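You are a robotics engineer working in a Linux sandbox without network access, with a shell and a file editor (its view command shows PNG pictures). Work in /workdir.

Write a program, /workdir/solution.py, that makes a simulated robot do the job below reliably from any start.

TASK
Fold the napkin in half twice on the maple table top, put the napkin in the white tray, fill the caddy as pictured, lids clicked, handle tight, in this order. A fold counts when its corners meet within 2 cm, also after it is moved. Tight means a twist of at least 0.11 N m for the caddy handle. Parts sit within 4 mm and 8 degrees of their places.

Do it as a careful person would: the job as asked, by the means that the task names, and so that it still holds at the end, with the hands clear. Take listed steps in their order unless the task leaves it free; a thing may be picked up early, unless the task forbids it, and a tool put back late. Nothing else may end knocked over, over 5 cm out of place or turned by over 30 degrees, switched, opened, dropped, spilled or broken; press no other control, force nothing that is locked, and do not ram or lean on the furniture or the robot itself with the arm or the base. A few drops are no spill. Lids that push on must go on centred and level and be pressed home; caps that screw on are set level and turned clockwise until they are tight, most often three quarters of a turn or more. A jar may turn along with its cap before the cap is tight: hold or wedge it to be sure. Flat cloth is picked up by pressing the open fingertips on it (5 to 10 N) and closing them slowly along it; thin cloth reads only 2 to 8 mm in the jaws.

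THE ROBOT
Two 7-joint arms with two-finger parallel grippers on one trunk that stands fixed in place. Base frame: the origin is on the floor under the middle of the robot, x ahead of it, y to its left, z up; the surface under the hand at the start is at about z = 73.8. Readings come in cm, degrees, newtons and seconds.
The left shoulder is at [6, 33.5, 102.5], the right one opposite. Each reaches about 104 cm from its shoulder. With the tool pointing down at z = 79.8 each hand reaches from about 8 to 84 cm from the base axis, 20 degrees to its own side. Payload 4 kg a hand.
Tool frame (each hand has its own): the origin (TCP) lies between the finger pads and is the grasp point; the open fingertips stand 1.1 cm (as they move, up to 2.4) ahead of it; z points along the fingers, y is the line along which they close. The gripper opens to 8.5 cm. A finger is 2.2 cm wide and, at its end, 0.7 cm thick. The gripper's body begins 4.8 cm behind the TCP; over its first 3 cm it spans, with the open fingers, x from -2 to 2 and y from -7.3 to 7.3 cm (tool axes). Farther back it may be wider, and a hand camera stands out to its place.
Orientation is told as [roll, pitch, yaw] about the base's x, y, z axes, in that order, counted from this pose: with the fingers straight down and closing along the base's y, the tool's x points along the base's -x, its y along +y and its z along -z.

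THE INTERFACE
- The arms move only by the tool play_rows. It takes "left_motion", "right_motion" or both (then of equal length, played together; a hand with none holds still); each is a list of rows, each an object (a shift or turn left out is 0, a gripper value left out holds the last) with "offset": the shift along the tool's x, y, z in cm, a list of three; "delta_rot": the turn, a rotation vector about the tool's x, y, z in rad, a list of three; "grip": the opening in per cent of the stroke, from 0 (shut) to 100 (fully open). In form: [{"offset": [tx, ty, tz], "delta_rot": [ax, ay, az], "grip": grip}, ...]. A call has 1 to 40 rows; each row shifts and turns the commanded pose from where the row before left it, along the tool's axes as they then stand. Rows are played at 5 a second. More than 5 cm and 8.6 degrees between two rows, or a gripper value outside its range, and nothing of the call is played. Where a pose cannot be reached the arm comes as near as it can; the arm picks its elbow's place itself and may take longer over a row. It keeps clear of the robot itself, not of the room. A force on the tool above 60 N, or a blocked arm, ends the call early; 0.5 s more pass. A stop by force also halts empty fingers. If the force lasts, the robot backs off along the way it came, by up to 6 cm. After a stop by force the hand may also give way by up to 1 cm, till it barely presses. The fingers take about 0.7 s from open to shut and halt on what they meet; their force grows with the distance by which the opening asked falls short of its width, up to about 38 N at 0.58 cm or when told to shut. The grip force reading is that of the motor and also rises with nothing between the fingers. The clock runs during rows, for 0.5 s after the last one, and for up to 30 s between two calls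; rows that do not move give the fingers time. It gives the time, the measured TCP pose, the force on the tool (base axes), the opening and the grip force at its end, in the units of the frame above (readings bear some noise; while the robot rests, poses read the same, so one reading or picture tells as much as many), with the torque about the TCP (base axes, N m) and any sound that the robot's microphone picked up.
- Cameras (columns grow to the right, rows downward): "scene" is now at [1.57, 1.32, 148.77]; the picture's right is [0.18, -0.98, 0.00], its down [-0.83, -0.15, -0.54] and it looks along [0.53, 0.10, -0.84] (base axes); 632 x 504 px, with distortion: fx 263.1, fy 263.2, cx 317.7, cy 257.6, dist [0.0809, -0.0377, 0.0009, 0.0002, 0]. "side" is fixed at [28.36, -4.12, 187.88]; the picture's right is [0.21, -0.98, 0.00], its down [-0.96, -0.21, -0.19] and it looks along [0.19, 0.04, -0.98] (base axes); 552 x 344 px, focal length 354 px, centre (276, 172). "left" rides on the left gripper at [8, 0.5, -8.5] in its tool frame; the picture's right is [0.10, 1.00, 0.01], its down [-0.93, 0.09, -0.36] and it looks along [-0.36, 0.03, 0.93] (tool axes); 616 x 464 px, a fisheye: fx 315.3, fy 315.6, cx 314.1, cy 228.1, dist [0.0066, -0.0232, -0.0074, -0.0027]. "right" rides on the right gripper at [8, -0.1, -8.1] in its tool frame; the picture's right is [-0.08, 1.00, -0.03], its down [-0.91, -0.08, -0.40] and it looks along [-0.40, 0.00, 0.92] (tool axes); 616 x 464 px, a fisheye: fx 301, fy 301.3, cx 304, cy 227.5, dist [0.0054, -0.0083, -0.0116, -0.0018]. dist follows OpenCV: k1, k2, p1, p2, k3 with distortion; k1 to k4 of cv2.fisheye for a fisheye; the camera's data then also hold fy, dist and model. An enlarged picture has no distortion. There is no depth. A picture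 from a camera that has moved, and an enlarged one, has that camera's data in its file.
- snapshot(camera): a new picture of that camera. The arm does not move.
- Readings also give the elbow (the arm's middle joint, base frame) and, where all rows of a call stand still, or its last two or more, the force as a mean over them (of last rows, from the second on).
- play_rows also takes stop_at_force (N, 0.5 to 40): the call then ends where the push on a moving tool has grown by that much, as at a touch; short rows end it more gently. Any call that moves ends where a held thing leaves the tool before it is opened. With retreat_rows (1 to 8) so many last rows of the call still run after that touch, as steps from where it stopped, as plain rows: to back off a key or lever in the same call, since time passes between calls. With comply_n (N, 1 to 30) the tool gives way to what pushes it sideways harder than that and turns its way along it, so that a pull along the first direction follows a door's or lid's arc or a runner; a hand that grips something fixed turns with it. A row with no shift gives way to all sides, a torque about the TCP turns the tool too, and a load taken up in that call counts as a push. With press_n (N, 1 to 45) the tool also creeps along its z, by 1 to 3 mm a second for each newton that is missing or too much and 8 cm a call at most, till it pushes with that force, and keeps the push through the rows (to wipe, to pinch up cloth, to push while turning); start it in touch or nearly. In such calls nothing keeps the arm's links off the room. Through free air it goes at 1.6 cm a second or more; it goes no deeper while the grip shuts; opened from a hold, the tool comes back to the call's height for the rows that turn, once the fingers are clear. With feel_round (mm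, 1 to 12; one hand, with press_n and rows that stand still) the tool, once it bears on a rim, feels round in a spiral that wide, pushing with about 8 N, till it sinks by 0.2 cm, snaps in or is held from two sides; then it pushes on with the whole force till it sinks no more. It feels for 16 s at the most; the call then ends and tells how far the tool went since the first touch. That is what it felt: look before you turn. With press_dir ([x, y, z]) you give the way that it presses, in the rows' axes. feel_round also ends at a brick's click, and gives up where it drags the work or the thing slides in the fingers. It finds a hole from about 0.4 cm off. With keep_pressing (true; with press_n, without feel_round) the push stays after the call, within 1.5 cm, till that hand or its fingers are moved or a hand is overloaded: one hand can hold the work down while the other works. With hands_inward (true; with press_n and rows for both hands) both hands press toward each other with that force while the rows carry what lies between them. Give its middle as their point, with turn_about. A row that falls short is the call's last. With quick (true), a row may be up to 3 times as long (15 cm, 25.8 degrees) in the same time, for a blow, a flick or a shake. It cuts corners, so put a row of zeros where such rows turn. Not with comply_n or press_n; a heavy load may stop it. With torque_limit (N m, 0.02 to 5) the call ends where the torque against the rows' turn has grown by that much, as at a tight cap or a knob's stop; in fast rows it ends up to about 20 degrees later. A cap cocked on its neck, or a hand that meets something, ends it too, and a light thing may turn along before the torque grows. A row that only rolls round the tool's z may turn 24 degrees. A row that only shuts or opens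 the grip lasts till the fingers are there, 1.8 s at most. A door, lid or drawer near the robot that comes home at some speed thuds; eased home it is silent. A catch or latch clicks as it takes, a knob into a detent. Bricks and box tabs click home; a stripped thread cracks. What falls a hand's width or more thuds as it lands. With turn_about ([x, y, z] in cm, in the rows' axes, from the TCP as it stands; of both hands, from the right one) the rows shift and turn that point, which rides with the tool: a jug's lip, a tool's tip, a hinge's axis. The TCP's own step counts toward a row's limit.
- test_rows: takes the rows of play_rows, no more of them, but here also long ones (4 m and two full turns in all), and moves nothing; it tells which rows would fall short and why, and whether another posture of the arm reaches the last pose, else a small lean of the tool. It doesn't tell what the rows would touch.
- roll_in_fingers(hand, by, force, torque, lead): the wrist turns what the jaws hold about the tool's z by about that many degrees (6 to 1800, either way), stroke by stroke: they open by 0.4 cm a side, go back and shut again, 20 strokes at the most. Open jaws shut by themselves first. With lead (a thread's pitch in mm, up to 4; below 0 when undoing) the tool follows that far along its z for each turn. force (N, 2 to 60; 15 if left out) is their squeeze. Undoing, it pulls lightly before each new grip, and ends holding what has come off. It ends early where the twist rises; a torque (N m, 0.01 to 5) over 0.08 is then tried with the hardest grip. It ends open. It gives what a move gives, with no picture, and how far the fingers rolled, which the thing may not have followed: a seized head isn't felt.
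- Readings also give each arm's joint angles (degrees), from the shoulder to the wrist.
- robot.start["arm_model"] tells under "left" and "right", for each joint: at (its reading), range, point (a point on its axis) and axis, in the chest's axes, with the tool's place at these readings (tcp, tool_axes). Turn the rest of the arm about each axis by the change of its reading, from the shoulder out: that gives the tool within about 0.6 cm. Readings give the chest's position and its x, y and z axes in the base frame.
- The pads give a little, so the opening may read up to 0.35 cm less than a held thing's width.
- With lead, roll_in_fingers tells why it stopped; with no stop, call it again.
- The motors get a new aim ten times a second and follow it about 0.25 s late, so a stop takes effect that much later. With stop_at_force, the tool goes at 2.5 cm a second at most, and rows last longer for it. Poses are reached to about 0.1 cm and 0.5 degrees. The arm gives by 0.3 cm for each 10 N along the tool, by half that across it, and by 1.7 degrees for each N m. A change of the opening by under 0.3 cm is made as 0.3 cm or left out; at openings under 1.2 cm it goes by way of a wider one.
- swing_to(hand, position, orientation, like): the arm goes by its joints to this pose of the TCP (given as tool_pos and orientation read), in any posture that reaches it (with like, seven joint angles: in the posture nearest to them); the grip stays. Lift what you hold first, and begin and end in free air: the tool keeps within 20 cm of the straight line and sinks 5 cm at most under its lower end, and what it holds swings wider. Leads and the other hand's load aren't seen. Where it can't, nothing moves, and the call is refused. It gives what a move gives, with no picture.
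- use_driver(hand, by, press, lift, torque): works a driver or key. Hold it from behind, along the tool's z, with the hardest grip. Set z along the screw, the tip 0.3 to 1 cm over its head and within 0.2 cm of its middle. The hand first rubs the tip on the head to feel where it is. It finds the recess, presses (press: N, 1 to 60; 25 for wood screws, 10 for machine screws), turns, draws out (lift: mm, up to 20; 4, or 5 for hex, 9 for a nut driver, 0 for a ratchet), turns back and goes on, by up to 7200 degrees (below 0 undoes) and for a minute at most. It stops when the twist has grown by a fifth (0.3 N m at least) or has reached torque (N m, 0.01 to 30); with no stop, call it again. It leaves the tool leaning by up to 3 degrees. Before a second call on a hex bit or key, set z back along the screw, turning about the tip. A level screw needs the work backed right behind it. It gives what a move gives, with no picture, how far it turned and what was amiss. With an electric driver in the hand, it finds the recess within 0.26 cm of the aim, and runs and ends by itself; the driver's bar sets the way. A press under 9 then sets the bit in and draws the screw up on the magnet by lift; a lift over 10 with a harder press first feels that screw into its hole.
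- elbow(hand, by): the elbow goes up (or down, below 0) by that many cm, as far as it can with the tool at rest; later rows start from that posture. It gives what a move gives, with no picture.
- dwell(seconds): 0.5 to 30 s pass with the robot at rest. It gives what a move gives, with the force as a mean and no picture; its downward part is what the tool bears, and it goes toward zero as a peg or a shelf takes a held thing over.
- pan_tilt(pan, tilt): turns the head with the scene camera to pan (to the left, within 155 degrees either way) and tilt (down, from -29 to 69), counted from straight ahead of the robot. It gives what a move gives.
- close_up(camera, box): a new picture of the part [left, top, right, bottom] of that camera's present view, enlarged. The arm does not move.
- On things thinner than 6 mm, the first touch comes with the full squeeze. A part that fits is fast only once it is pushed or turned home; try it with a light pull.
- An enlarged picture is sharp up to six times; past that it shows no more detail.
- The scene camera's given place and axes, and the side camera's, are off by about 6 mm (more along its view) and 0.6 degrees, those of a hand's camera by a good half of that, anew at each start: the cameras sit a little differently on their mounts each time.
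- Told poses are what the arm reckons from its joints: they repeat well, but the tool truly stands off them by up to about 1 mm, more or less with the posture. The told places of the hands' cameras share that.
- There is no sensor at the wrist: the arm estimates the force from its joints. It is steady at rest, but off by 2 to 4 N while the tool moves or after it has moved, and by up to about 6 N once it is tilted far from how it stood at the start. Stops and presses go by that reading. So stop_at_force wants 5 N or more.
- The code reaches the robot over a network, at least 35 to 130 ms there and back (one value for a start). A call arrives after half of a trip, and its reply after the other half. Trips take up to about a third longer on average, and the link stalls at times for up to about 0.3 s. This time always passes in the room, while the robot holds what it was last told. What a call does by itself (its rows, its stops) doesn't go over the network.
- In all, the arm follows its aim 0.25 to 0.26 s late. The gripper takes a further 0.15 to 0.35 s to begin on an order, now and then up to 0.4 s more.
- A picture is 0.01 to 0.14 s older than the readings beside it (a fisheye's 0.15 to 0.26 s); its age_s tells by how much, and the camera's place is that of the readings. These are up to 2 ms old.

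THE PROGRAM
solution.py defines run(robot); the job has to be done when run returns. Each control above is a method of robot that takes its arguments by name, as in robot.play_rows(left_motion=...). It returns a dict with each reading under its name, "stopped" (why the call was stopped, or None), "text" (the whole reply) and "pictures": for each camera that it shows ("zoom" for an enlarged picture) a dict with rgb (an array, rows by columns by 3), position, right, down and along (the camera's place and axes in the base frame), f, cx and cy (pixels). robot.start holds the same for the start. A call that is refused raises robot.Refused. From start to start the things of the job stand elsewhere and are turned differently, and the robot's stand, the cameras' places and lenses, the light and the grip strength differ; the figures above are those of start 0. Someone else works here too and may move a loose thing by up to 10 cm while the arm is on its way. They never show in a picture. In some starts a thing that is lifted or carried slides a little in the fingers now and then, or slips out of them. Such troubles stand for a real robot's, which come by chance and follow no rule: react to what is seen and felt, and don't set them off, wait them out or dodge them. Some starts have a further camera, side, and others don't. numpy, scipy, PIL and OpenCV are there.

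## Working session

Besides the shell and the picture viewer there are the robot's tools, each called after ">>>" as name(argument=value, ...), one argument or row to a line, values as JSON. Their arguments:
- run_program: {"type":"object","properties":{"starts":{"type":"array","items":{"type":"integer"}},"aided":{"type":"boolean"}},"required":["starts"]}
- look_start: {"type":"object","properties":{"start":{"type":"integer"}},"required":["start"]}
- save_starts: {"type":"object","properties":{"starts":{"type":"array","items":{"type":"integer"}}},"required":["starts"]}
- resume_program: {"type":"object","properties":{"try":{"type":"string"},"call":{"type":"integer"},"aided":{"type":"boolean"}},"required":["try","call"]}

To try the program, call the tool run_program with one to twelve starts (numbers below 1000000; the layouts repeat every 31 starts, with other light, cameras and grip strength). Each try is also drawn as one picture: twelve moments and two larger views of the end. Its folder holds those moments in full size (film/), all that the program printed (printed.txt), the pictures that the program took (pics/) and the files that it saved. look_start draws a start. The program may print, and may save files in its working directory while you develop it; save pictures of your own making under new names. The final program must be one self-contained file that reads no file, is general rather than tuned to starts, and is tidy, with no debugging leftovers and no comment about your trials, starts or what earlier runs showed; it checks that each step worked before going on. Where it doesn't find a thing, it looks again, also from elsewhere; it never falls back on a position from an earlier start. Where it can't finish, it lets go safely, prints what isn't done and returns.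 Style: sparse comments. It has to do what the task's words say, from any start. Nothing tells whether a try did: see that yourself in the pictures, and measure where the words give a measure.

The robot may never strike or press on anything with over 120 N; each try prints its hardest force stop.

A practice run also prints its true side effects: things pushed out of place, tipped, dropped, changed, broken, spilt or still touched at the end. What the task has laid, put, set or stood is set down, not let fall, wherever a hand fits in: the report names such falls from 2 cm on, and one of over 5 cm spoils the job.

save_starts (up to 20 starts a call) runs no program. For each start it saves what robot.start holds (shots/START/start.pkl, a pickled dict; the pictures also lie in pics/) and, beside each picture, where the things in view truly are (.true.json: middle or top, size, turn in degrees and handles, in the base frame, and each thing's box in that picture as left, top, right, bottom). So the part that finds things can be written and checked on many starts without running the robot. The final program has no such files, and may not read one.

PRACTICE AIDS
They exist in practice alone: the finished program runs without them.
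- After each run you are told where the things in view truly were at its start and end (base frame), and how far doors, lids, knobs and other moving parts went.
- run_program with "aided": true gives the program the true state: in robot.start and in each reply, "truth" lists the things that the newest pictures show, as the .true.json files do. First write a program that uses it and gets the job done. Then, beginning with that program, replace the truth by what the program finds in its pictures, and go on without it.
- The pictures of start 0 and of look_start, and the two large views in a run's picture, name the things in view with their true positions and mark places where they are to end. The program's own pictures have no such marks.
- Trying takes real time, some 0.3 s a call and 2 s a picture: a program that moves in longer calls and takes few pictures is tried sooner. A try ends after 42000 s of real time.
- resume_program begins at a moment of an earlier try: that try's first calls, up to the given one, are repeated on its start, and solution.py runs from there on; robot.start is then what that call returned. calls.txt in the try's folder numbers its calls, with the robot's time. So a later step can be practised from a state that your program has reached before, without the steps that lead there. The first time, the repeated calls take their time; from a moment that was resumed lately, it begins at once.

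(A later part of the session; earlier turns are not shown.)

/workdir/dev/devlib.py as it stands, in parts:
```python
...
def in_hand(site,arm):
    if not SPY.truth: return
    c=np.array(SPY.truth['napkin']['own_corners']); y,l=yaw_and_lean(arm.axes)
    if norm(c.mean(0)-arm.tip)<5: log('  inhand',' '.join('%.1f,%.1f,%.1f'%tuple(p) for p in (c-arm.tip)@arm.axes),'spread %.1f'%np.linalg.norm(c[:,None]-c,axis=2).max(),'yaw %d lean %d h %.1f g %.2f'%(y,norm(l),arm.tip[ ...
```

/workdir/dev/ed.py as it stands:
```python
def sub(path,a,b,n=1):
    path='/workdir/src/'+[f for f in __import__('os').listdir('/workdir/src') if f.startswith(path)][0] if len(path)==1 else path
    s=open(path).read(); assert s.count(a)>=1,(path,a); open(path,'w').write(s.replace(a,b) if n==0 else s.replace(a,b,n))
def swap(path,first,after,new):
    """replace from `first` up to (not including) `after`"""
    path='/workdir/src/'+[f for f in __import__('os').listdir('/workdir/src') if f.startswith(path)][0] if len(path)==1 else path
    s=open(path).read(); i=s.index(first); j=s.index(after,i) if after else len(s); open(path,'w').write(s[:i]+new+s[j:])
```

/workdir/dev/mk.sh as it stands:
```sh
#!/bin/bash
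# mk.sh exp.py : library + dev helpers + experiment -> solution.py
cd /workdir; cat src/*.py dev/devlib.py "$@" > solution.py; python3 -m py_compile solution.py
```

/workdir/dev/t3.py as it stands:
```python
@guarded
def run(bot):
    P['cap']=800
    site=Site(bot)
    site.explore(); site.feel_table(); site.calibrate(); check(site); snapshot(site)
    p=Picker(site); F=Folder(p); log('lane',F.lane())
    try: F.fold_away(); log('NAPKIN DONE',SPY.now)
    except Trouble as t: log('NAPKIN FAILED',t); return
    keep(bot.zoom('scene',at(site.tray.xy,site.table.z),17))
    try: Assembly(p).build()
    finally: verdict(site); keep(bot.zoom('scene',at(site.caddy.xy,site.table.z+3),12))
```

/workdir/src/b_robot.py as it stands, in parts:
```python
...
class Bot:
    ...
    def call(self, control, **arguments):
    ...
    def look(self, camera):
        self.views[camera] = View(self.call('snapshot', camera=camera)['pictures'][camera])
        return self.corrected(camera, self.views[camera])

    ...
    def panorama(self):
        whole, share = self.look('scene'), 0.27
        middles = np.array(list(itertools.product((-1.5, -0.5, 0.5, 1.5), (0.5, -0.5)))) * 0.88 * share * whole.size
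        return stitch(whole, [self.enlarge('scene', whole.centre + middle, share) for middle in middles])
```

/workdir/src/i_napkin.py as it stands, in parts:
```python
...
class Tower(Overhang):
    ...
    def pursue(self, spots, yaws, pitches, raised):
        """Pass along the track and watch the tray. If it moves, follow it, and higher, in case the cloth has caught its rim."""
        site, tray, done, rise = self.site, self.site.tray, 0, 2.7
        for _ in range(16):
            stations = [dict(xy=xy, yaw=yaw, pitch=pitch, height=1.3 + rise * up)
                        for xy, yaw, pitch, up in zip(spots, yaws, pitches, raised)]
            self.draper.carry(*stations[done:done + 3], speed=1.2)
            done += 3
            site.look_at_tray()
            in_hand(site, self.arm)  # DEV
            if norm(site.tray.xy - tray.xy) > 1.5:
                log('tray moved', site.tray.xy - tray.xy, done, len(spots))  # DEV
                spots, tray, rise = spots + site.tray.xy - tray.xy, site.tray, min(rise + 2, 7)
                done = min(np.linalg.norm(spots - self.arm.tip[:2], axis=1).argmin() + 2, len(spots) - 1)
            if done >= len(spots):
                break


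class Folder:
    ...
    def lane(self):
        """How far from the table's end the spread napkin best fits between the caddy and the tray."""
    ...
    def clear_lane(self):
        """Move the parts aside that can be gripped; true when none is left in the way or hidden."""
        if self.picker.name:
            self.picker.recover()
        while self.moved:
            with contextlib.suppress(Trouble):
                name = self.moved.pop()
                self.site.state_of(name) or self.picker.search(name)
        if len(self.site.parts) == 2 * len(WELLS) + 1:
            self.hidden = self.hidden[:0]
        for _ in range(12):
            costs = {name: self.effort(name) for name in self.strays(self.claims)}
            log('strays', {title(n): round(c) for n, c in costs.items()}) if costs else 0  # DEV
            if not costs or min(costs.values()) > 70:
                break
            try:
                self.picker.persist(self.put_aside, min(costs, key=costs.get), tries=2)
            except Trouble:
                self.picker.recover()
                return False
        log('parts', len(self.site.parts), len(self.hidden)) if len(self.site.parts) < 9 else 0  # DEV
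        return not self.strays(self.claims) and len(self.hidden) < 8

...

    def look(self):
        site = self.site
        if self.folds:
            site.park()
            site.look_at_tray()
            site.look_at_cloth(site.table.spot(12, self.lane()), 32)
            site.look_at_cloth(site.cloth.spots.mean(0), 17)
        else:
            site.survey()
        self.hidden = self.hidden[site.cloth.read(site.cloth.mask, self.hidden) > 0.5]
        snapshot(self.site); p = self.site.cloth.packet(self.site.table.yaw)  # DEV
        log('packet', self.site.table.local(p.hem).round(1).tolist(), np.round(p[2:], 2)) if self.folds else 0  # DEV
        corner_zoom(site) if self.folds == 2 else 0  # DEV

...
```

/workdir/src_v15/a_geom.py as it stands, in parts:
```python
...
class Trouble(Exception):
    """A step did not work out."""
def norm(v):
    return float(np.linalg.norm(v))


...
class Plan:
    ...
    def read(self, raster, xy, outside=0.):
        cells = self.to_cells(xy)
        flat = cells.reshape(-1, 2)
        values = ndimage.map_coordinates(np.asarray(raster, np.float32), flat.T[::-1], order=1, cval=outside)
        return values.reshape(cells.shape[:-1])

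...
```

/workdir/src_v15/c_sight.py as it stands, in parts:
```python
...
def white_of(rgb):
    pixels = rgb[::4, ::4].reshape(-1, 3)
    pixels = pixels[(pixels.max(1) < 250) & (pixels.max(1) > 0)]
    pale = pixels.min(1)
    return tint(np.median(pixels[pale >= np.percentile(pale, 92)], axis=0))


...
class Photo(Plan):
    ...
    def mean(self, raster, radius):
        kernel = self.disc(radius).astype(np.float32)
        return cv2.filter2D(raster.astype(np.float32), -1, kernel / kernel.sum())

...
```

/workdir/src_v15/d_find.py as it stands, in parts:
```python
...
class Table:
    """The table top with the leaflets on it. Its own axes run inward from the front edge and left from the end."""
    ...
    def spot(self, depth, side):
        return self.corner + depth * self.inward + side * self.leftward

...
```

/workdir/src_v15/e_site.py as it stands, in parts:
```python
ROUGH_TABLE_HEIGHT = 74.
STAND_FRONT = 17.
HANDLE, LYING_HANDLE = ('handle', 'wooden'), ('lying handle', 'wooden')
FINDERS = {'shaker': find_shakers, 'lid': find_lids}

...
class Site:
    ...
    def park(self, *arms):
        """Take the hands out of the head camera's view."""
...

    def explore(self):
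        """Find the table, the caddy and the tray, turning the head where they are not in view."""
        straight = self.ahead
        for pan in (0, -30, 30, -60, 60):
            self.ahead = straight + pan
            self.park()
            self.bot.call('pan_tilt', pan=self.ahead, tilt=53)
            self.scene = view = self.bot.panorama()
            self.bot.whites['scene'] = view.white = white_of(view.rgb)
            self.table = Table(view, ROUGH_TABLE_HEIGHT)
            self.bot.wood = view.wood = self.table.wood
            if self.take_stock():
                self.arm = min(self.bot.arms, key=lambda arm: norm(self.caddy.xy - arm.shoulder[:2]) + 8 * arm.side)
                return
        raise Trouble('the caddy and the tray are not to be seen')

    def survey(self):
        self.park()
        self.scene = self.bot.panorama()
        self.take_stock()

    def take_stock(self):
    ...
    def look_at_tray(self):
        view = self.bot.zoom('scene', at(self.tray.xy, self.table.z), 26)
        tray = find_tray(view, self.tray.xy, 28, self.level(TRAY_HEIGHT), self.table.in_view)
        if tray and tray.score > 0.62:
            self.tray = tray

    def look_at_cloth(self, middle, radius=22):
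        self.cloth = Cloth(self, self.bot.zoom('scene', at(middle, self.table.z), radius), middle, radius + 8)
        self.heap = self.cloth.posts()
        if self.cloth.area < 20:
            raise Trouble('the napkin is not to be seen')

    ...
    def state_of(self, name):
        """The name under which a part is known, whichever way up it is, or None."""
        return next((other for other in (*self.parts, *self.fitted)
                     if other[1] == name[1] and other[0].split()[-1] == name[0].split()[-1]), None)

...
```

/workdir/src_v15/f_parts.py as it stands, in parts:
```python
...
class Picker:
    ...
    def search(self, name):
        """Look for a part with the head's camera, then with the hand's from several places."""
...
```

```bash
cd /workdir && python3 - <<'E'
exec(open('dev/ed.py').read())
swap('e',"    def explore(self):","    def survey(self):",'''    def explore(self):
        """Find the table, the caddy, the tray and the napkin, turning the head where they are not in view."""
        straight = self.ahead
        for pan in (0, -30, 30, -60, 60):
            self.ahead = straight + pan
            self.park()
            self.bot.call('pan_tilt', pan=self.ahead, tilt=53)
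            self.scene = view = self.bot.panorama()
            self.bot.whites['scene'] = view.white = white_of(view.rgb)
            self.table = Table(view, self.table.z if self.table else ROUGH_TABLE_HEIGHT)
            self.bot.wood = view.wood = self.table.wood
            if self.take_stock() and self.cloth.area > SMALLEST_HEAP:
                self.arm = self.arm or min(self.bot.arms, key=lambda arm: norm(self.caddy.xy - arm.shoulder[:2]) + 8 * arm.side)
                return
        raise Trouble('the caddy, the tray and the napkin are not all to be seen')

''')
sub('e',"STAND_FRONT = 17.\n","STAND_FRONT = 17.\nSMALLEST_HEAP = 70.\n")
swap('i',"    def look(self):","        self.hidden = self.hidden[site.cloth.read",'''    def look(self):
        site = self.site
        if self.folds:
            site.park()
            site.look_at_tray()
            with contextlib.suppress(Trouble):
                site.look_at_cloth(site.table.spot(12, self.lane()), 32)
                site.look_at_cloth(site.cloth.spots.mean(0), 17)
        else:
            site.survey()
        if site.cloth.area < SMALLEST_HEAP:
            site.explore()
''')
sub('i',"""                name = self.moved.pop()
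                self.site.state_of(name) or self.picker.search(name)
""","""                name = self.moved.pop()
                if not self.site.state_of(name):
                    self.picker.search(name)
""")
sub('i',"            in_hand(site, self.arm)  # DEV\n","")
E
cat src/f_parts.py
```

```text
ALL_ROUND = range(0, 360, 10)
TILTS = range(-40, 41, 5)

Grasp = collections.namedtuple('Grasp', 'width gap tips back')
GRASPS = {'shaker': Grasp(3.6, 5.2, 3., 1.3), 'lying shaker': Grasp(3.6, 5.2, 0.5, 1.3),
          'handle': Grasp(2.75, 4.6, 6.3, 1.6), 'lying handle': Grasp(1.4, 3.2, 0.3, 1.05),
          'lid': Grasp(3.9, 5.2, 0.2, 0.6), 'lying lid': Grasp(3.9, 5.4, 0.7, 1.2),
          'upturned lid': Grasp(3.9, 5.2, 0.2, 0.6)}


def title(name):
    return f'{name[1]} {name[0].split()[-1]}'


class Picker:
    """Picks up, rights and sets down the small parts."""

    def __init__(self, site):
        self.site, self.bot, self.arm = site, site.bot, site.arm
        self.name = self.offset = self.grip_axes = self.grip_yaw = None

    def grips(self, name, part, tilts=TILTS, skip=(), facing=0.):
        """For each tilt, the best way to hold a part from above."""
        grasp, lying = GRASPS[name[0]], bool(KINDS[name[0]].length)
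        if lying:
            yaws, leans = tilted(part.yaw + facing + np.repeat([0, -20, 20], 3), tilts)
            leans += (way(yaws + 90) * np.resize([0, -14, 14], len(yaws))).T
        else:
            yaws, leans = tilted(ALL_ROUND, tilts)
        rise = np.abs(tool(yaws, leans)[:, 2]) @ [1.1, grasp.gap / 2, grasp.back]
        points = at(part.xy, self.site.level(part.foot + grasp.tips)) + np.outer(rise, UP)
        stances = self.site.stances(self.arm, points, tip_reach(grasp.width) - grasp.back, yaws, leans, grasp.gap,
                                    (name, *skip))
        askew = np.abs(wrap(yaws - part.yaw, 180)) * lying
        stances = [stance._replace(cost=stance.cost + more) for stance, more in zip(stances, askew)]
        each = len(stances) // len(tilts)
        return [min(stances[i:i + each], key=lambda stance: stance.cost) for i in range(0, len(stances), each)]

    def chooser(self, name, goal, skip=()):
        """Chooses the grip that suits both the part's place and its goal."""
        lying = bool(KINDS[name[0]].length)

        def choose(part):
            pairs = [pair for facing in (0, 180)[:1 + lying]
                     for pair in zip(self.grips(name, part, facing=facing), self.grips(name, goal, TILTS, skip, facing))]
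            return min(pairs, key=lambda pair: pair[0].cost + (0.3 if lying else 1) * pair[1].cost)[0]
        return choose

    def hover(self, stance, gap=None, height=7.):
        """Go above a pose, higher where something is in the way, and take a picture."""
        site, arm, R = self.site, self.arm, stance.axes
        carried = ([self.name], self.load()) if self.name else ()
        for more in np.arange(0, 8, 1.5):
            pos = arm.within_reach(stance.pos + (height + more) * UP, R)
            if site.clearance(pos[None], R[None], gap or arm.gap, *carried) > 0.8:
                break
        site.travel(arm, pos, R, gap, *carried)
        return self.bot.look(arm.name)

    def approach(self, name, choose):
        """Hover over a part and find it in the hand's picture; search for it and right it where need be."""
        site = self.site
        for _ in range(7):
            state = site.state_of(name) or self.search(name)
            if state != name:
                self.tip_over(state)
                continue
            view = self.hover(choose(site.parts[name]), GRASPS[name[0]].gap)
            known = site.parts.pop(name)
            seen = site.sight(view, name, known.xy, 2.5, known.foot)
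            if not seen:
                site.refuted += [known.xy] * bool(KINDS[name[0]].length and known.score < 1)
            elif name[0] == 'lid' and is_hollow(view, seen.xy, site.level(LID_HEIGHT)):
                site.parts['upturned lid', name[1]] = seen
            else:
                return seen._replace(yaw=known.yaw + wrap(seen.yaw - known.yaw, 180) * bool(KINDS[name[0]].length))
        raise Trouble(f'the {title(name)} is not where it was seen')

    def take(self, name, choose):
        """Grip a part in the way that choose gives for it."""
        self.site.parts[name] = self.approach(name, choose)
        self.grasp(name, choose)

    def grasp(self, name, choose):
        site, arm, grasp, seen = self.site, self.arm, GRASPS[name[0]], self.site.parts[name]
        _, pos, R = choose(seen)
        if angle_between(R, arm.axes) > 12:
            self.hover(Stance(0, pos, R))
        arm.move(pos + 4.5 * UP, R)
        if arm.move(pos, R, speed=0.5, settle=1, stop_at_force=8) and arm.pos[2] > pos[2] + 0.3:
            arm.shift(6 * UP)
            raise Trouble(f'the fingers met something on their way to the {title(name)}')
        arm.grip(0)
        if abs(arm.gap - grasp.width + 0.1) > 0.4:
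            self.let_go(max(grasp.gap, arm.gap + 0.6))
            raise Trouble(f'the fingers missed the {title(name)}')
        if name[0] in FINDERS:
            seen = site.sight(self.bot.look(arm.name), name, seen.xy, 1., seen.foot) or seen
        self.offset = arm.axes.T @ (at(seen.xy, site.level(seen.foot + KINDS[name[0]].mark)) - arm.pos) * [1, 0, 1]
        self.name, self.grip_axes = name, arm.axes
        self.grip_yaw = seen.yaw + wrap(heading(arm.axes[:, 1]) + 90 - seen.yaw, 180)
        del site.parts[name]

    def load(self):
        """The held part as balls in the tool frame."""
        kind = KINDS[self.name[0]]
        if kind.length:
            spots = [at(post, 0) for post in part_posts(self.name, Sighting(np.zeros(2), self.grip_yaw))]
        else:
            spots = [-UP * (kind.height - 1.2), -UP * 0.2]
        return [(*(self.offset + self.grip_axes.T @ spot), kind.radius + 0.2) for spot in spots]

    def placings(self, mark, spins=ALL_ROUND, skip=(), tip=np.eye(3)):
        """Ways to bring the held part's mark to a point, turned about the upright by each spin."""
        yaws, leans = yaw_and_lean(np.array([turn(UP, spin) @ tip @ self.grip_axes for spin in spins]))
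        return self.site.stances(self.arm, mark - tool(yaws, leans) @ self.offset, 0, yaws, leans,
                                 GRASPS[self.name[0]].width + 1, (self.name, *skip))

    def is_holding(self):
        return bool(self.name) and abs(self.arm.gap - GRASPS[self.name[0]].width + 0.1) < 0.6

    def check_hold(self):
        if not self.is_holding():
            raise Trouble(f'the {title(self.name)} slipped out of the fingers')

    def has_slid(self, view):
        self.check_hold()
        mark = self.arm.pos + self.arm.axes @ self.offset
        if self.name[0] == 'lid':
            seen = Sighting(*snap(view, lid_outline(view, mark[:2], mark[2]), mark[:2], 0, mark[2], turns=False))
        else:
            seen = self.site.sight(view, self.name, mark[:2], 1.5, mark[2] - self.site.level(KINDS[self.name[0]].mark))
        log('slid', self.name, seen and (self.arm.axes[:2, :2].T @ (seen.xy - mark[:2]), round(seen.score, 2))) if not seen or norm(seen.xy - mark[:2]) > 0.1 else 0  # DEV
        return not seen or seen.score < 0.3 or norm(seen.xy - mark[:2]) > 0.18

    def lower(self, stance, above=1.5, force=6):
        """Come down on a pose until the part bears; gives how high above the pose that was."""
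        is_borne = self.arm.move(stance.pos + above * UP, stance.axes, speed=0.5, settle=1, stop_at_force=10)
        self.check_hold()
        if not is_borne:
            self.arm.move(stance.pos - 0.5 * UP, stance.axes, speed=0.3, stop_at_force=force)
        return self.arm.pos[2] - stance.pos[2]

    def let_go(self, gap=None, rise=6.):
        arm = self.arm
        arm.grip(gap or GRASPS[self.name[0]].width + 1.1)
        arm.move(arm.within_reach(arm.pos + rise * UP, arm.axes), speed=2.5)
        self.name = None

    def set_down(self, xy, yaws):
        name, site, spins = self.name, self.site, np.subtract(yaws, self.grip_yaw)
        stances = self.placings(at(xy, site.level(KINDS[name[0]].mark)), spins)
        best = np.argmin([stance.cost + 0.02 * abs(wrap(spin)) for stance, spin in zip(stances, spins)])
        _, pos, R = stances[best]
        site.travel(self.arm, self.arm.within_reach(pos + 7 * UP, R), R, None, [name], self.load())
        if self.lower(stances[best]) > 1.1 and not self.has_slid(self.bot.look(self.arm.name)):
            raise Trouble(f'something is in the way where the {title(name)} was to go')
        site.parts[name] = Sighting(np.array(xy), yaws[best])
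        self.let_go()

    def move(self, name, xy, yaws):
        self.take(name, self.chooser(name, Sighting(xy, yaws[0])))
        self.set_down(xy, yaws)

    def free_spot(self, name, wanted):
        """The place with the most room among those that wanted rates well, and the ways a part may face there."""
        site, lying = self.site, bool(KINDS[name[0]].length)
        spots = np.array([site.table.spot(depth, side) for depth in range(4, 42) for side in range(4, 60)])
        far = np.linalg.norm(spots - self.arm.shoulder[:2], axis=1)
        handy = 3 * site.bareness(spots, 3.) - 0.1 * np.maximum(0, 33 - far) - 0.6 * np.maximum(0, far - 68)
        options = []
        for yaw in site.table.yaw + np.arange(0, 180 if lying else 1, 30):
            ends = [(spots + (x, y), radius) for x, y, radius, _ in part_posts(name, Sighting(np.zeros(2), yaw))]
            room = np.min([np.minimum(site.room_at(xy, [name]) - radius, site.table.local(xy).min(1) - 3.5)
                           for xy, radius in ends], axis=0)
            worth = np.minimum(room, 3.5) + 8 * np.minimum(room, 1) + np.min([wanted(xy) for xy, _ in ends], 0) + handy
            options.append((worth.max(), spots[worth.argmax()], yaw + np.arange(0, 360, 180 if lying else 10)))
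        return max(options, key=lambda option: option[0])[1:]

    def side_grip(self, name, part):
        """The slanting grip with which a lying part can be tipped onto its foot."""
        point = at(part.xy, self.site.level(max(1.7, KINDS[name[0]].mark)))
        return self.site.stances(self.arm, point, 1.4, *tilted([part.yaw + 180], [-50]), GRASPS[name[0]].gap, [name])[0]

    def stage(self, name):
        """A clear place and direction for a part in which the side grip is easy."""
        site, options = self.site, []
        for depth, side in itertools.product(range(8, 34, 4), range(10, 60, 4)):
            xy = site.table.spot(depth, side)
            room, far = site.room_at(xy, [name]), max(0, norm(xy - self.arm.shoulder[:2]) - 58)
            for turned in range(-75, 76, 25) if room > 4.5 else ():
                part = Sighting(xy, self.arm.bearing(xy) + turned)
                cramp = 20 * max(0, 6 - room) - 2 * min(room, 11) - min(depth, 12)
                options.append((self.side_grip(name, part).cost + cramp + far, part))
        if not options:
            raise Trouble(f'there is no room to right the {title(name)}')
        return min(options, key=lambda option: option[0])[1]

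    def foot_is_ahead(self, name, part):
        """Look at the end that should be the foot; the handle's has the screw hole."""
        site = self.site
        point = at(part.xy + (7 if name == LYING_HANDLE else -6) * way(part.yaw), site.level(8.5))
        view = self.hover(site.stance(self.arm, point, 0, *tilted([part.yaw + 180], range(-20, 21, 5)), 6.), 6., 0)
        seen = site.sight(view, name, part.xy, 2.5)
        if not seen:
            raise Trouble(f'the {title(name)} is not where it was laid')
        if name == LYING_HANDLE:
            return has_hole(view, at(seen.xy + HANDLE_LENGTH / 2 * way(part.yaw), site.level(HANDLE_RADIUS)))
        return abs(wrap(seen.yaw - part.yaw)) < 90

    def lay_ready(self, name):
        site, stage = self.site, self.stage(name)
        for _ in range(3):
            self.move(name, stage.xy, [stage.yaw] if KINDS[name[0]].length else ALL_ROUND)
            site.parts[name] = stage
            if name[0].endswith('lid') or self.foot_is_ahead(name, stage):
                return
            site.parts[name] = stage._replace(yaw=stage.yaw + 180)
        raise Trouble(f'the foot of the {title(name)} is not to be seen')

    def tip_over(self, name, is_ready=False):
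        """Give a part a quarter turn toward the way it should stand."""
        site, arm, kind = self.site, self.arm, KINDS[name[0]]
        if not kind.tipped:
            raise Trouble(f'the {title(name)} does not lie as it seemed to')
        if not is_ready:
            self.lay_ready(name)
        (self.grasp if is_ready else self.take)(name, functools.partial(self.side_grip, name))
        xy = (arm.pos + arm.axes @ self.offset)[:2]
        upward = turn(at(way(self.grip_yaw + 90), 0), 90)
        spins = ALL_ROUND if kind.length else [0]
        stances = self.placings(at(xy, site.level(kind.length / 2 or kind.radius)), spins, tip=upward)
        stance = stances[np.argmin([stance.cost + 0.05 * abs(wrap(spin)) for stance, spin in zip(stances, spins)])]
        if arm.shift(4.5 * UP, speed=2) or arm.move(stance.pos + 2 * UP, stance.axes):
            raise Trouble(f'the {title(name)} slipped while it was tipped')
        self.lower(stance, force=5)
        arm.grip(max(4., GRASPS[name[0]].gap))
        self.name, tipped = None, (kind.tipped, name[1])
        arm.move(arm.within_reach(arm.pos - 5 * arm.axes[:, 2] + 2 * UP, arm.axes), speed=1.5)
        site.parts[tipped] = Sighting(xy, self.grip_yaw)
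        if tipped == HANDLE:
            site.stood_at = xy
        if KINDS[kind.tipped].tipped:
            self.tip_over(tipped, True)

    def search(self, name):
        """Look for a part with the head's camera, then with the hand's from several places."""
        site = self.site
        site.survey()
        site.add_fallen(site.scene, name, site.table.spot(28, 31), 33)
        for depth, side in ((26, 14), (10, 18), (30, 38), (12, 44)):
            if site.state_of(name):
                break
            point = at(site.table.spot(depth, side), site.level(24))
            view = self.hover(site.stance(self.arm, point, 0, *tilted(ALL_ROUND, TILTS), STROKE), STROKE, 0)
            site.add_sightings(view, point[:2], 22)
            site.add_fallen(view, name, point[:2], 22)
        if not site.state_of(name):
            site.refuted = []
            raise Trouble(f'the {title(name)} is not to be found')
        return site.state_of(name)

    def recover(self):
        """After a mishap: set down close by what is still held, and take stock again."""
        arm = self.arm
        for _ in range(2):
            self.bot.wait(0.5)
            if not self.name or arm.gap < 0.8:
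                break
            here = arm.pos[:2]
            with contextlib.suppress(Trouble):
                self.set_down(*self.free_spot(self.name, lambda spots: -0.3 * np.abs(np.linalg.norm(spots - here, axis=1) - 8)))
        if self.name and arm.gap > 0.8:
            arm.move(at(arm.pos, self.site.level(2.)), speed=0.4, stop_at_force=6)
            self.let_go(arm.gap + 1.1)
        self.name = None
        self.site.survey()

    def persist(self, step, *arguments, tries=6):
        for attempt in range(tries):
            try:
                if attempt:
                    self.recover()
                return step(*arguments)
            except Trouble as trouble:
                if attempt == tries - 1:
                    raise
                print(f'{trouble}; trying again')
```

```bash
cd /workdir && cat src/g_caddy.py
```

```text
WELL_FLOOR, STUD_REST, LID_SEAT = 0.8, 3., 6.2
THREAD_PITCH, FREE_TURNS = 0.1, 5.2


class Assembly:
    """Builds the caddy: the handle, then the shakers, then their lids."""

    def __init__(self, picker):
        self.picker, self.site, self.bot, self.arm = picker, picker.site, picker.bot, picker.arm
        self.home = self.site.caddy

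    def relocate_caddy(self, view):
        site = self.site
        top = site.level(CADDY_HEIGHT)
        caddy = (find_caddy(view, site.caddy.xy, 12, top, within(site.caddy.xy, 2))
                 or find_caddy(view, site.caddy.xy, 22, top, site.table.in_view))
        if not caddy:
            raise Trouble('the caddy is not in view')
        moved = norm(caddy.xy - site.caddy.xy) + abs(wrap(caddy.yaw - site.caddy.yaw)) / 12
        site.caddy = caddy
        return moved

    def bring(self, goal, skip):
        """Carry the held part over its goal in the caddy, look at both and give the pose that seats it."""
        picker = self.picker
        for _ in range(3):
            stances = picker.placings(goal(), skip=skip)
            best = int(np.argmin([stance.cost for stance in stances]))
            aside = stances[best]._replace(pos=stances[best].pos - 3 * at(unit(stances[best].axes[:2, 0]), 0))
            view = picker.hover(aside, height=7.5)
            if picker.has_slid(view):
                raise Trouble(f'the {title(picker.name)} slid in the fingers')
            if self.relocate_caddy(view) < 1.5:
                return view, lambda mark: picker.placings(mark, [ALL_ROUND[best]], skip)[0]
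        raise Trouble('the caddy keeps moving')

    def feel_in(self, stance):
        self.arm.play([{}] * 5, press_n=8, feel_round=3, press_dir=(self.arm.axes.T @ -UP).tolist())
        self.arm.move(at(self.arm.pos, stance.pos[2] - 0.4), speed=0.3, stop_at_force=6)
        return self.arm.pos[2] - stance.pos[2]

    def mount_handle(self):
        site, picker = self.site, self.picker
        picker.take(HANDLE, lambda part: picker.grips(HANDLE, part, [0])[0])

        def goal():
            return at(site.caddy.xy, site.level(STUD_REST + HANDLE_LENGTH))

        stance = self.bring(goal, ['caddy'])[1](goal())
        if picker.lower(stance, 2.2) > 0.25 and self.feel_in(stance) > 0.25:
            raise Trouble('the handle did not go on the stud')
        picker.name = None
        site.fitted[HANDLE] = CADDY_HEIGHT + HANDLE_LENGTH

    def roll(self, angle, step=23., sink=0., **options):
        count = int(np.ceil(abs(angle) / step)) or 1
        row = {'delta_rot': [0, 0, np.radians(angle) / count], 'offset': [0, 0, sink / count]}
        return self.arm.play([row] * count, **options)

    def wound(self):
        """How far the wrist has rolled clockwise from its middle."""
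        return self.arm.side * self.arm.joints[6]

    def regrip_knob(self, wound=-160.):
        """Open, roll the wrist back, and shut again round the knob where the picture shows the caddy."""
        arm, site = self.arm, self.site
        arm.grip(4.4)
        self.roll(wound - self.wound())
        self.relocate_caddy(self.bot.look(arm.name))
        arm.move(at(site.caddy.xy, site.level(11.2)), tool(yaw_and_lean(arm.axes)[0]))
        arm.grip(0)
        if arm.gap < 2.2:
            self.picker.let_go(4.6)
            raise Trouble('the fingers missed the knob')

    def twist_of(self, angle, step):
        self.roll(angle, step, press_n=6)
        return self.arm.reading('ft_torque')[2]

    def tighten(self):
        """Turn under a light press, which keeps the caddy from turning along; true once the twist is there."""
        twists = [0.]
        while len(twists) < 15 and self.wound() < 105:
            twists.append(self.twist_of(24, 8))
            if twists[-1] > 0.15 and twists[-1] + twists[-2] > 0.36:
                twist = np.mean([self.twist_of(3, 1.5) for _ in range(10)])
                log('twists', np.array(twists), round(twist, 2))  # DEV
                if twist > 0.18:
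                    return True
        return False

    def spin_on(self):
        """Run the handle down its thread in long strokes, as long as the caddy does not turn along."""
        left = 360 * FREE_TURNS
        for _ in range(9):
            before = self.site.caddy.yaw
            self.regrip_knob()
            if left < 20 or abs(wrap(self.site.caddy.yaw - before)) > 15:
                break
            angle = min(left, 155 - self.wound())
            self.arm.play([{'offset': [0, 0, 0.1]}])
            self.roll(angle, sink=THREAD_PITCH * angle / 360)
            left -= angle

    def return_to_knob(self):
        site, picker = self.site, self.picker
        for _ in range(3):
            view = picker.hover(picker.grips(HANDLE, site.caddy._replace(foot=STUD_REST), [0])[0], 4.6)
            if self.relocate_caddy(view) < 0.5:
                break
        if not site.sight(view, HANDLE, site.caddy.xy, 1., STUD_REST - 0.3):
            del site.fitted[HANDLE]
            raise Trouble('the handle is off the stud')
        self.regrip_knob()

    def screw_handle(self):
        if HANDLE in self.site.fitted:
            self.return_to_knob()
        else:
            self.mount_handle()
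            self.home = self.site.caddy
            self.spin_on()
        for _ in range(10):
            if self.tighten():
                return self.set_caddy_back()
            self.regrip_knob()
        self.picker.let_go(4.6)
        raise Trouble('the handle does not get tight')

    def set_caddy_back(self):
        """Where the caddy has turned along, lift it by its handle and set it down as it stood."""
        arm, site, home = self.arm, self.site, self.home
        self.regrip_knob(60.)
        if abs(wrap(site.caddy.yaw - home.yaw)) > 10 or norm(site.caddy.xy - home.xy) > 2:
            pos, R = at(home.xy, arm.pos[2]), turn(UP, home.yaw - site.caddy.yaw) @ arm.axes
            arm.shift(0.5 * UP, speed=0.3)
            arm.move(pos + 0.5 * UP, R, speed=0.6)
            arm.move(pos - 0.3 * UP, R, speed=0.2, stop_at_force=6)
            site.caddy = home
        self.picker.let_go(4.6)

    def seat_shaker(self, colour):
        site, picker, name = self.site, self.picker, ('shaker', colour)
        picker.take(name, picker.chooser(name, Sighting(site.well(colour), 0., foot=WELL_FLOOR)))

        def goal():
            return at(site.well(colour), site.level(WELL_FLOOR + SHAKER_HEIGHT))

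        stance = self.bring(goal, [])[1](goal())
        self.arm.move(at(stance.pos, self.arm.pos[2]), stance.axes)
        if picker.lower(stance, 3.) > 0.4 and self.feel_in(stance) > 0.4:
            raise Trouble(f'the {title(name)} did not go into its well')
        picker.check_hold()
        site.fitted[name] = WELL_FLOOR + SHAKER_HEIGHT
        picker.let_go()

    def set_lid(self, colour):
        site, picker, name, shaker = self.site, self.picker, ('lid', colour), ('shaker', colour)
        picker.take(name, picker.chooser(name, Sighting(site.well(colour), 0., foot=LID_SEAT), [shaker]))
        top = site.level(LID_SEAT + LID_HEIGHT)
        view, seat = self.bring(lambda: at(site.well(colour), top), [shaker])
        seen = site.sight(view, shaker, site.well(colour), 0.6, WELL_FLOOR)
        log('shaker off well', seen and seen.xy - site.well(colour)) if not seen or norm(seen.xy - site.well(colour)) > 0.2 else 0  # DEV
        stance = seat(at(seen.xy if seen else site.well(colour), top))
        self.arm.move(at(stance.pos, self.arm.pos[2]), stance.axes)
        if picker.lower(stance, 2.2, 8) > 0.3 and self.feel_in(stance) > 0.3:
            raise Trouble(f'the {title(name)} does not sit on its shaker')
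        picker.check_hold()
        site.fitted[name] = LID_SEAT + LID_HEIGHT
        picker.let_go(rise=2.6)

    def press_lid(self, colour):
        """Press on the lid with the shut fingertips, harder each time, until it clicks."""
        site, arm = self.site, self.arm
        arm.grip(0)
        R = arm.axes
        pos = at(site.well(colour), site.level(LID_SEAT + LID_HEIGHT)) - tip_reach(0) * R[:, 2]
        pos += R[:, 0] * np.clip(15 * R[2, 0], -1, 1)
        arm.move(pos + 0.4 * UP, R, speed=1.)
        heard = self.bot.clicks
        for force in (22, 34, 45):
            arm.play([{}] * 4, press_n=force, press_dir=(R.T @ -UP).tolist())
            log('press', force, arm.force, arm.gap, arm.pos - pos, self.bot.clicks) if force > 40 else 0  # DEV
            if self.bot.clicks > heard:
                break
        arm.move(pos + 6 * UP, R, speed=2.)
        return self.bot.clicks > heard

    def close_shaker(self, colour):
        heard = self.bot.clicks
        self.set_lid(colour)
        if self.bot.clicks == heard and not self.press_lid(colour):
            raise Trouble(f'the {colour} lid did not click')

    def build(self):
        self.picker.persist(self.screw_handle, tries=8)
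        for step in (self.seat_shaker, self.close_shaker):
            for colour in sorted(WELLS, key=lambda colour: -norm(self.site.well(colour) - self.arm.shoulder[:2])):
                self.picker.persist(step, colour)
```

```bash
cd /workdir && diff <(cat src_v15/*) <(cat src/*) | grep '^>' | cut -c1-150 | head -70; ls runs | tail -3
```

```text
>         self.model, self.chest = model, np.array(bot.state['chest position'])
>         self.shoulder = self.chest + at(model['point'][0], model['point'][1][2])
>     def pose_at(self, joints):
>         model = self.model
>         pos, R = np.array(model['tcp']), np.transpose(model['tool_axes'])
>         for point, axis, change in list(zip(model['point'], model['axis'], joints - model['at']))[::-1]:
>             pos, R = point + turn(axis, change) @ (pos - point), turn(axis, change) @ R
>         return self.chest + pos, R
> 
>         elbow_ahead = np.linalg.norm(wrists[..., :2], axis=-1) - FOREARM * np.cos(slope)
>                 + 6 * np.maximum(0, 32 - stretch) + 60 * np.maximum(0, CROUCH - stretch) + 7 * np.maximum(0, 3 - elbow_ahead)
>     def swing_to(self, pos, R, posture):
>         self.bot.call('swing_to', hand=self.name, position=pos.tolist(), orientation=angles.tolist(), like=posture.tolist())
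> 
>     def swing(self, pos, R):
>         """Go to a pose by the joints, into the posture with the elbow up; from a much twisted posture in stages."""
>         posture = np.array([-self.side * self.bearing(pos, R), 20, 0, 75, 0, 85, -self.side * self.roll_of(pos, R)])
>         try:
>             self.swing_to(pos, R, posture)
>         except Trouble:
>             for joints in np.linspace(self.joints, posture, 5)[1:-1]:
>                 self.swing_to(*self.pose_at(joints), joints)
>             self.swing_to(pos, R, posture)
> SMALLEST_HEAP = 70.
>         """Find the table, the caddy, the tray and the napkin, turning the head where they are not in view."""
>             self.table = Table(view, self.table.z if self.table else ROUGH_TABLE_HEIGHT)
>             if self.take_stock() and self.cloth.area > SMALLEST_HEAP:
>                 self.arm = self.arm or min(self.bot.arms, key=lambda arm: norm(self.caddy.xy - arm.shoulder[:2]) + 8 * arm.side)
>         raise Trouble('the caddy, the tray and the napkin are not all to be seen')
>     LEAN, SHORT = 50., (4.0, 3.2)
>         bites = {arm: (-self.SHORT[0], (arm.tip[:2] - self.corner) @ self.frame[1] + 0.25), other: (-self.SHORT[1], STRIP_WIDTH - 0.6)}
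>                 if not self.site.state_of(name):
>                     self.picker.search(name)
>             is_neat = (np.all(excess > (-1.2, -1.2 - droop)) and excess.max() < 1.7 and excess.sum() < 1.2 + 0.8 * self.folds
>             with contextlib.suppress(Trouble):
>                 site.look_at_cloth(site.table.spot(12, self.lane()), 32)
>                 site.look_at_cloth(site.cloth.spots.mean(0), 17)
>         if site.cloth.area < SMALLEST_HEAP:
>             site.explore()
139_start6
140_start13
140_start22
```

```bash
cd /workdir && sed -i "s/P\['cap'\]=800/P['cap']=1100/" dev/t3.py && dev/mk.sh dev/t3.py
```

```text
(no output)
```

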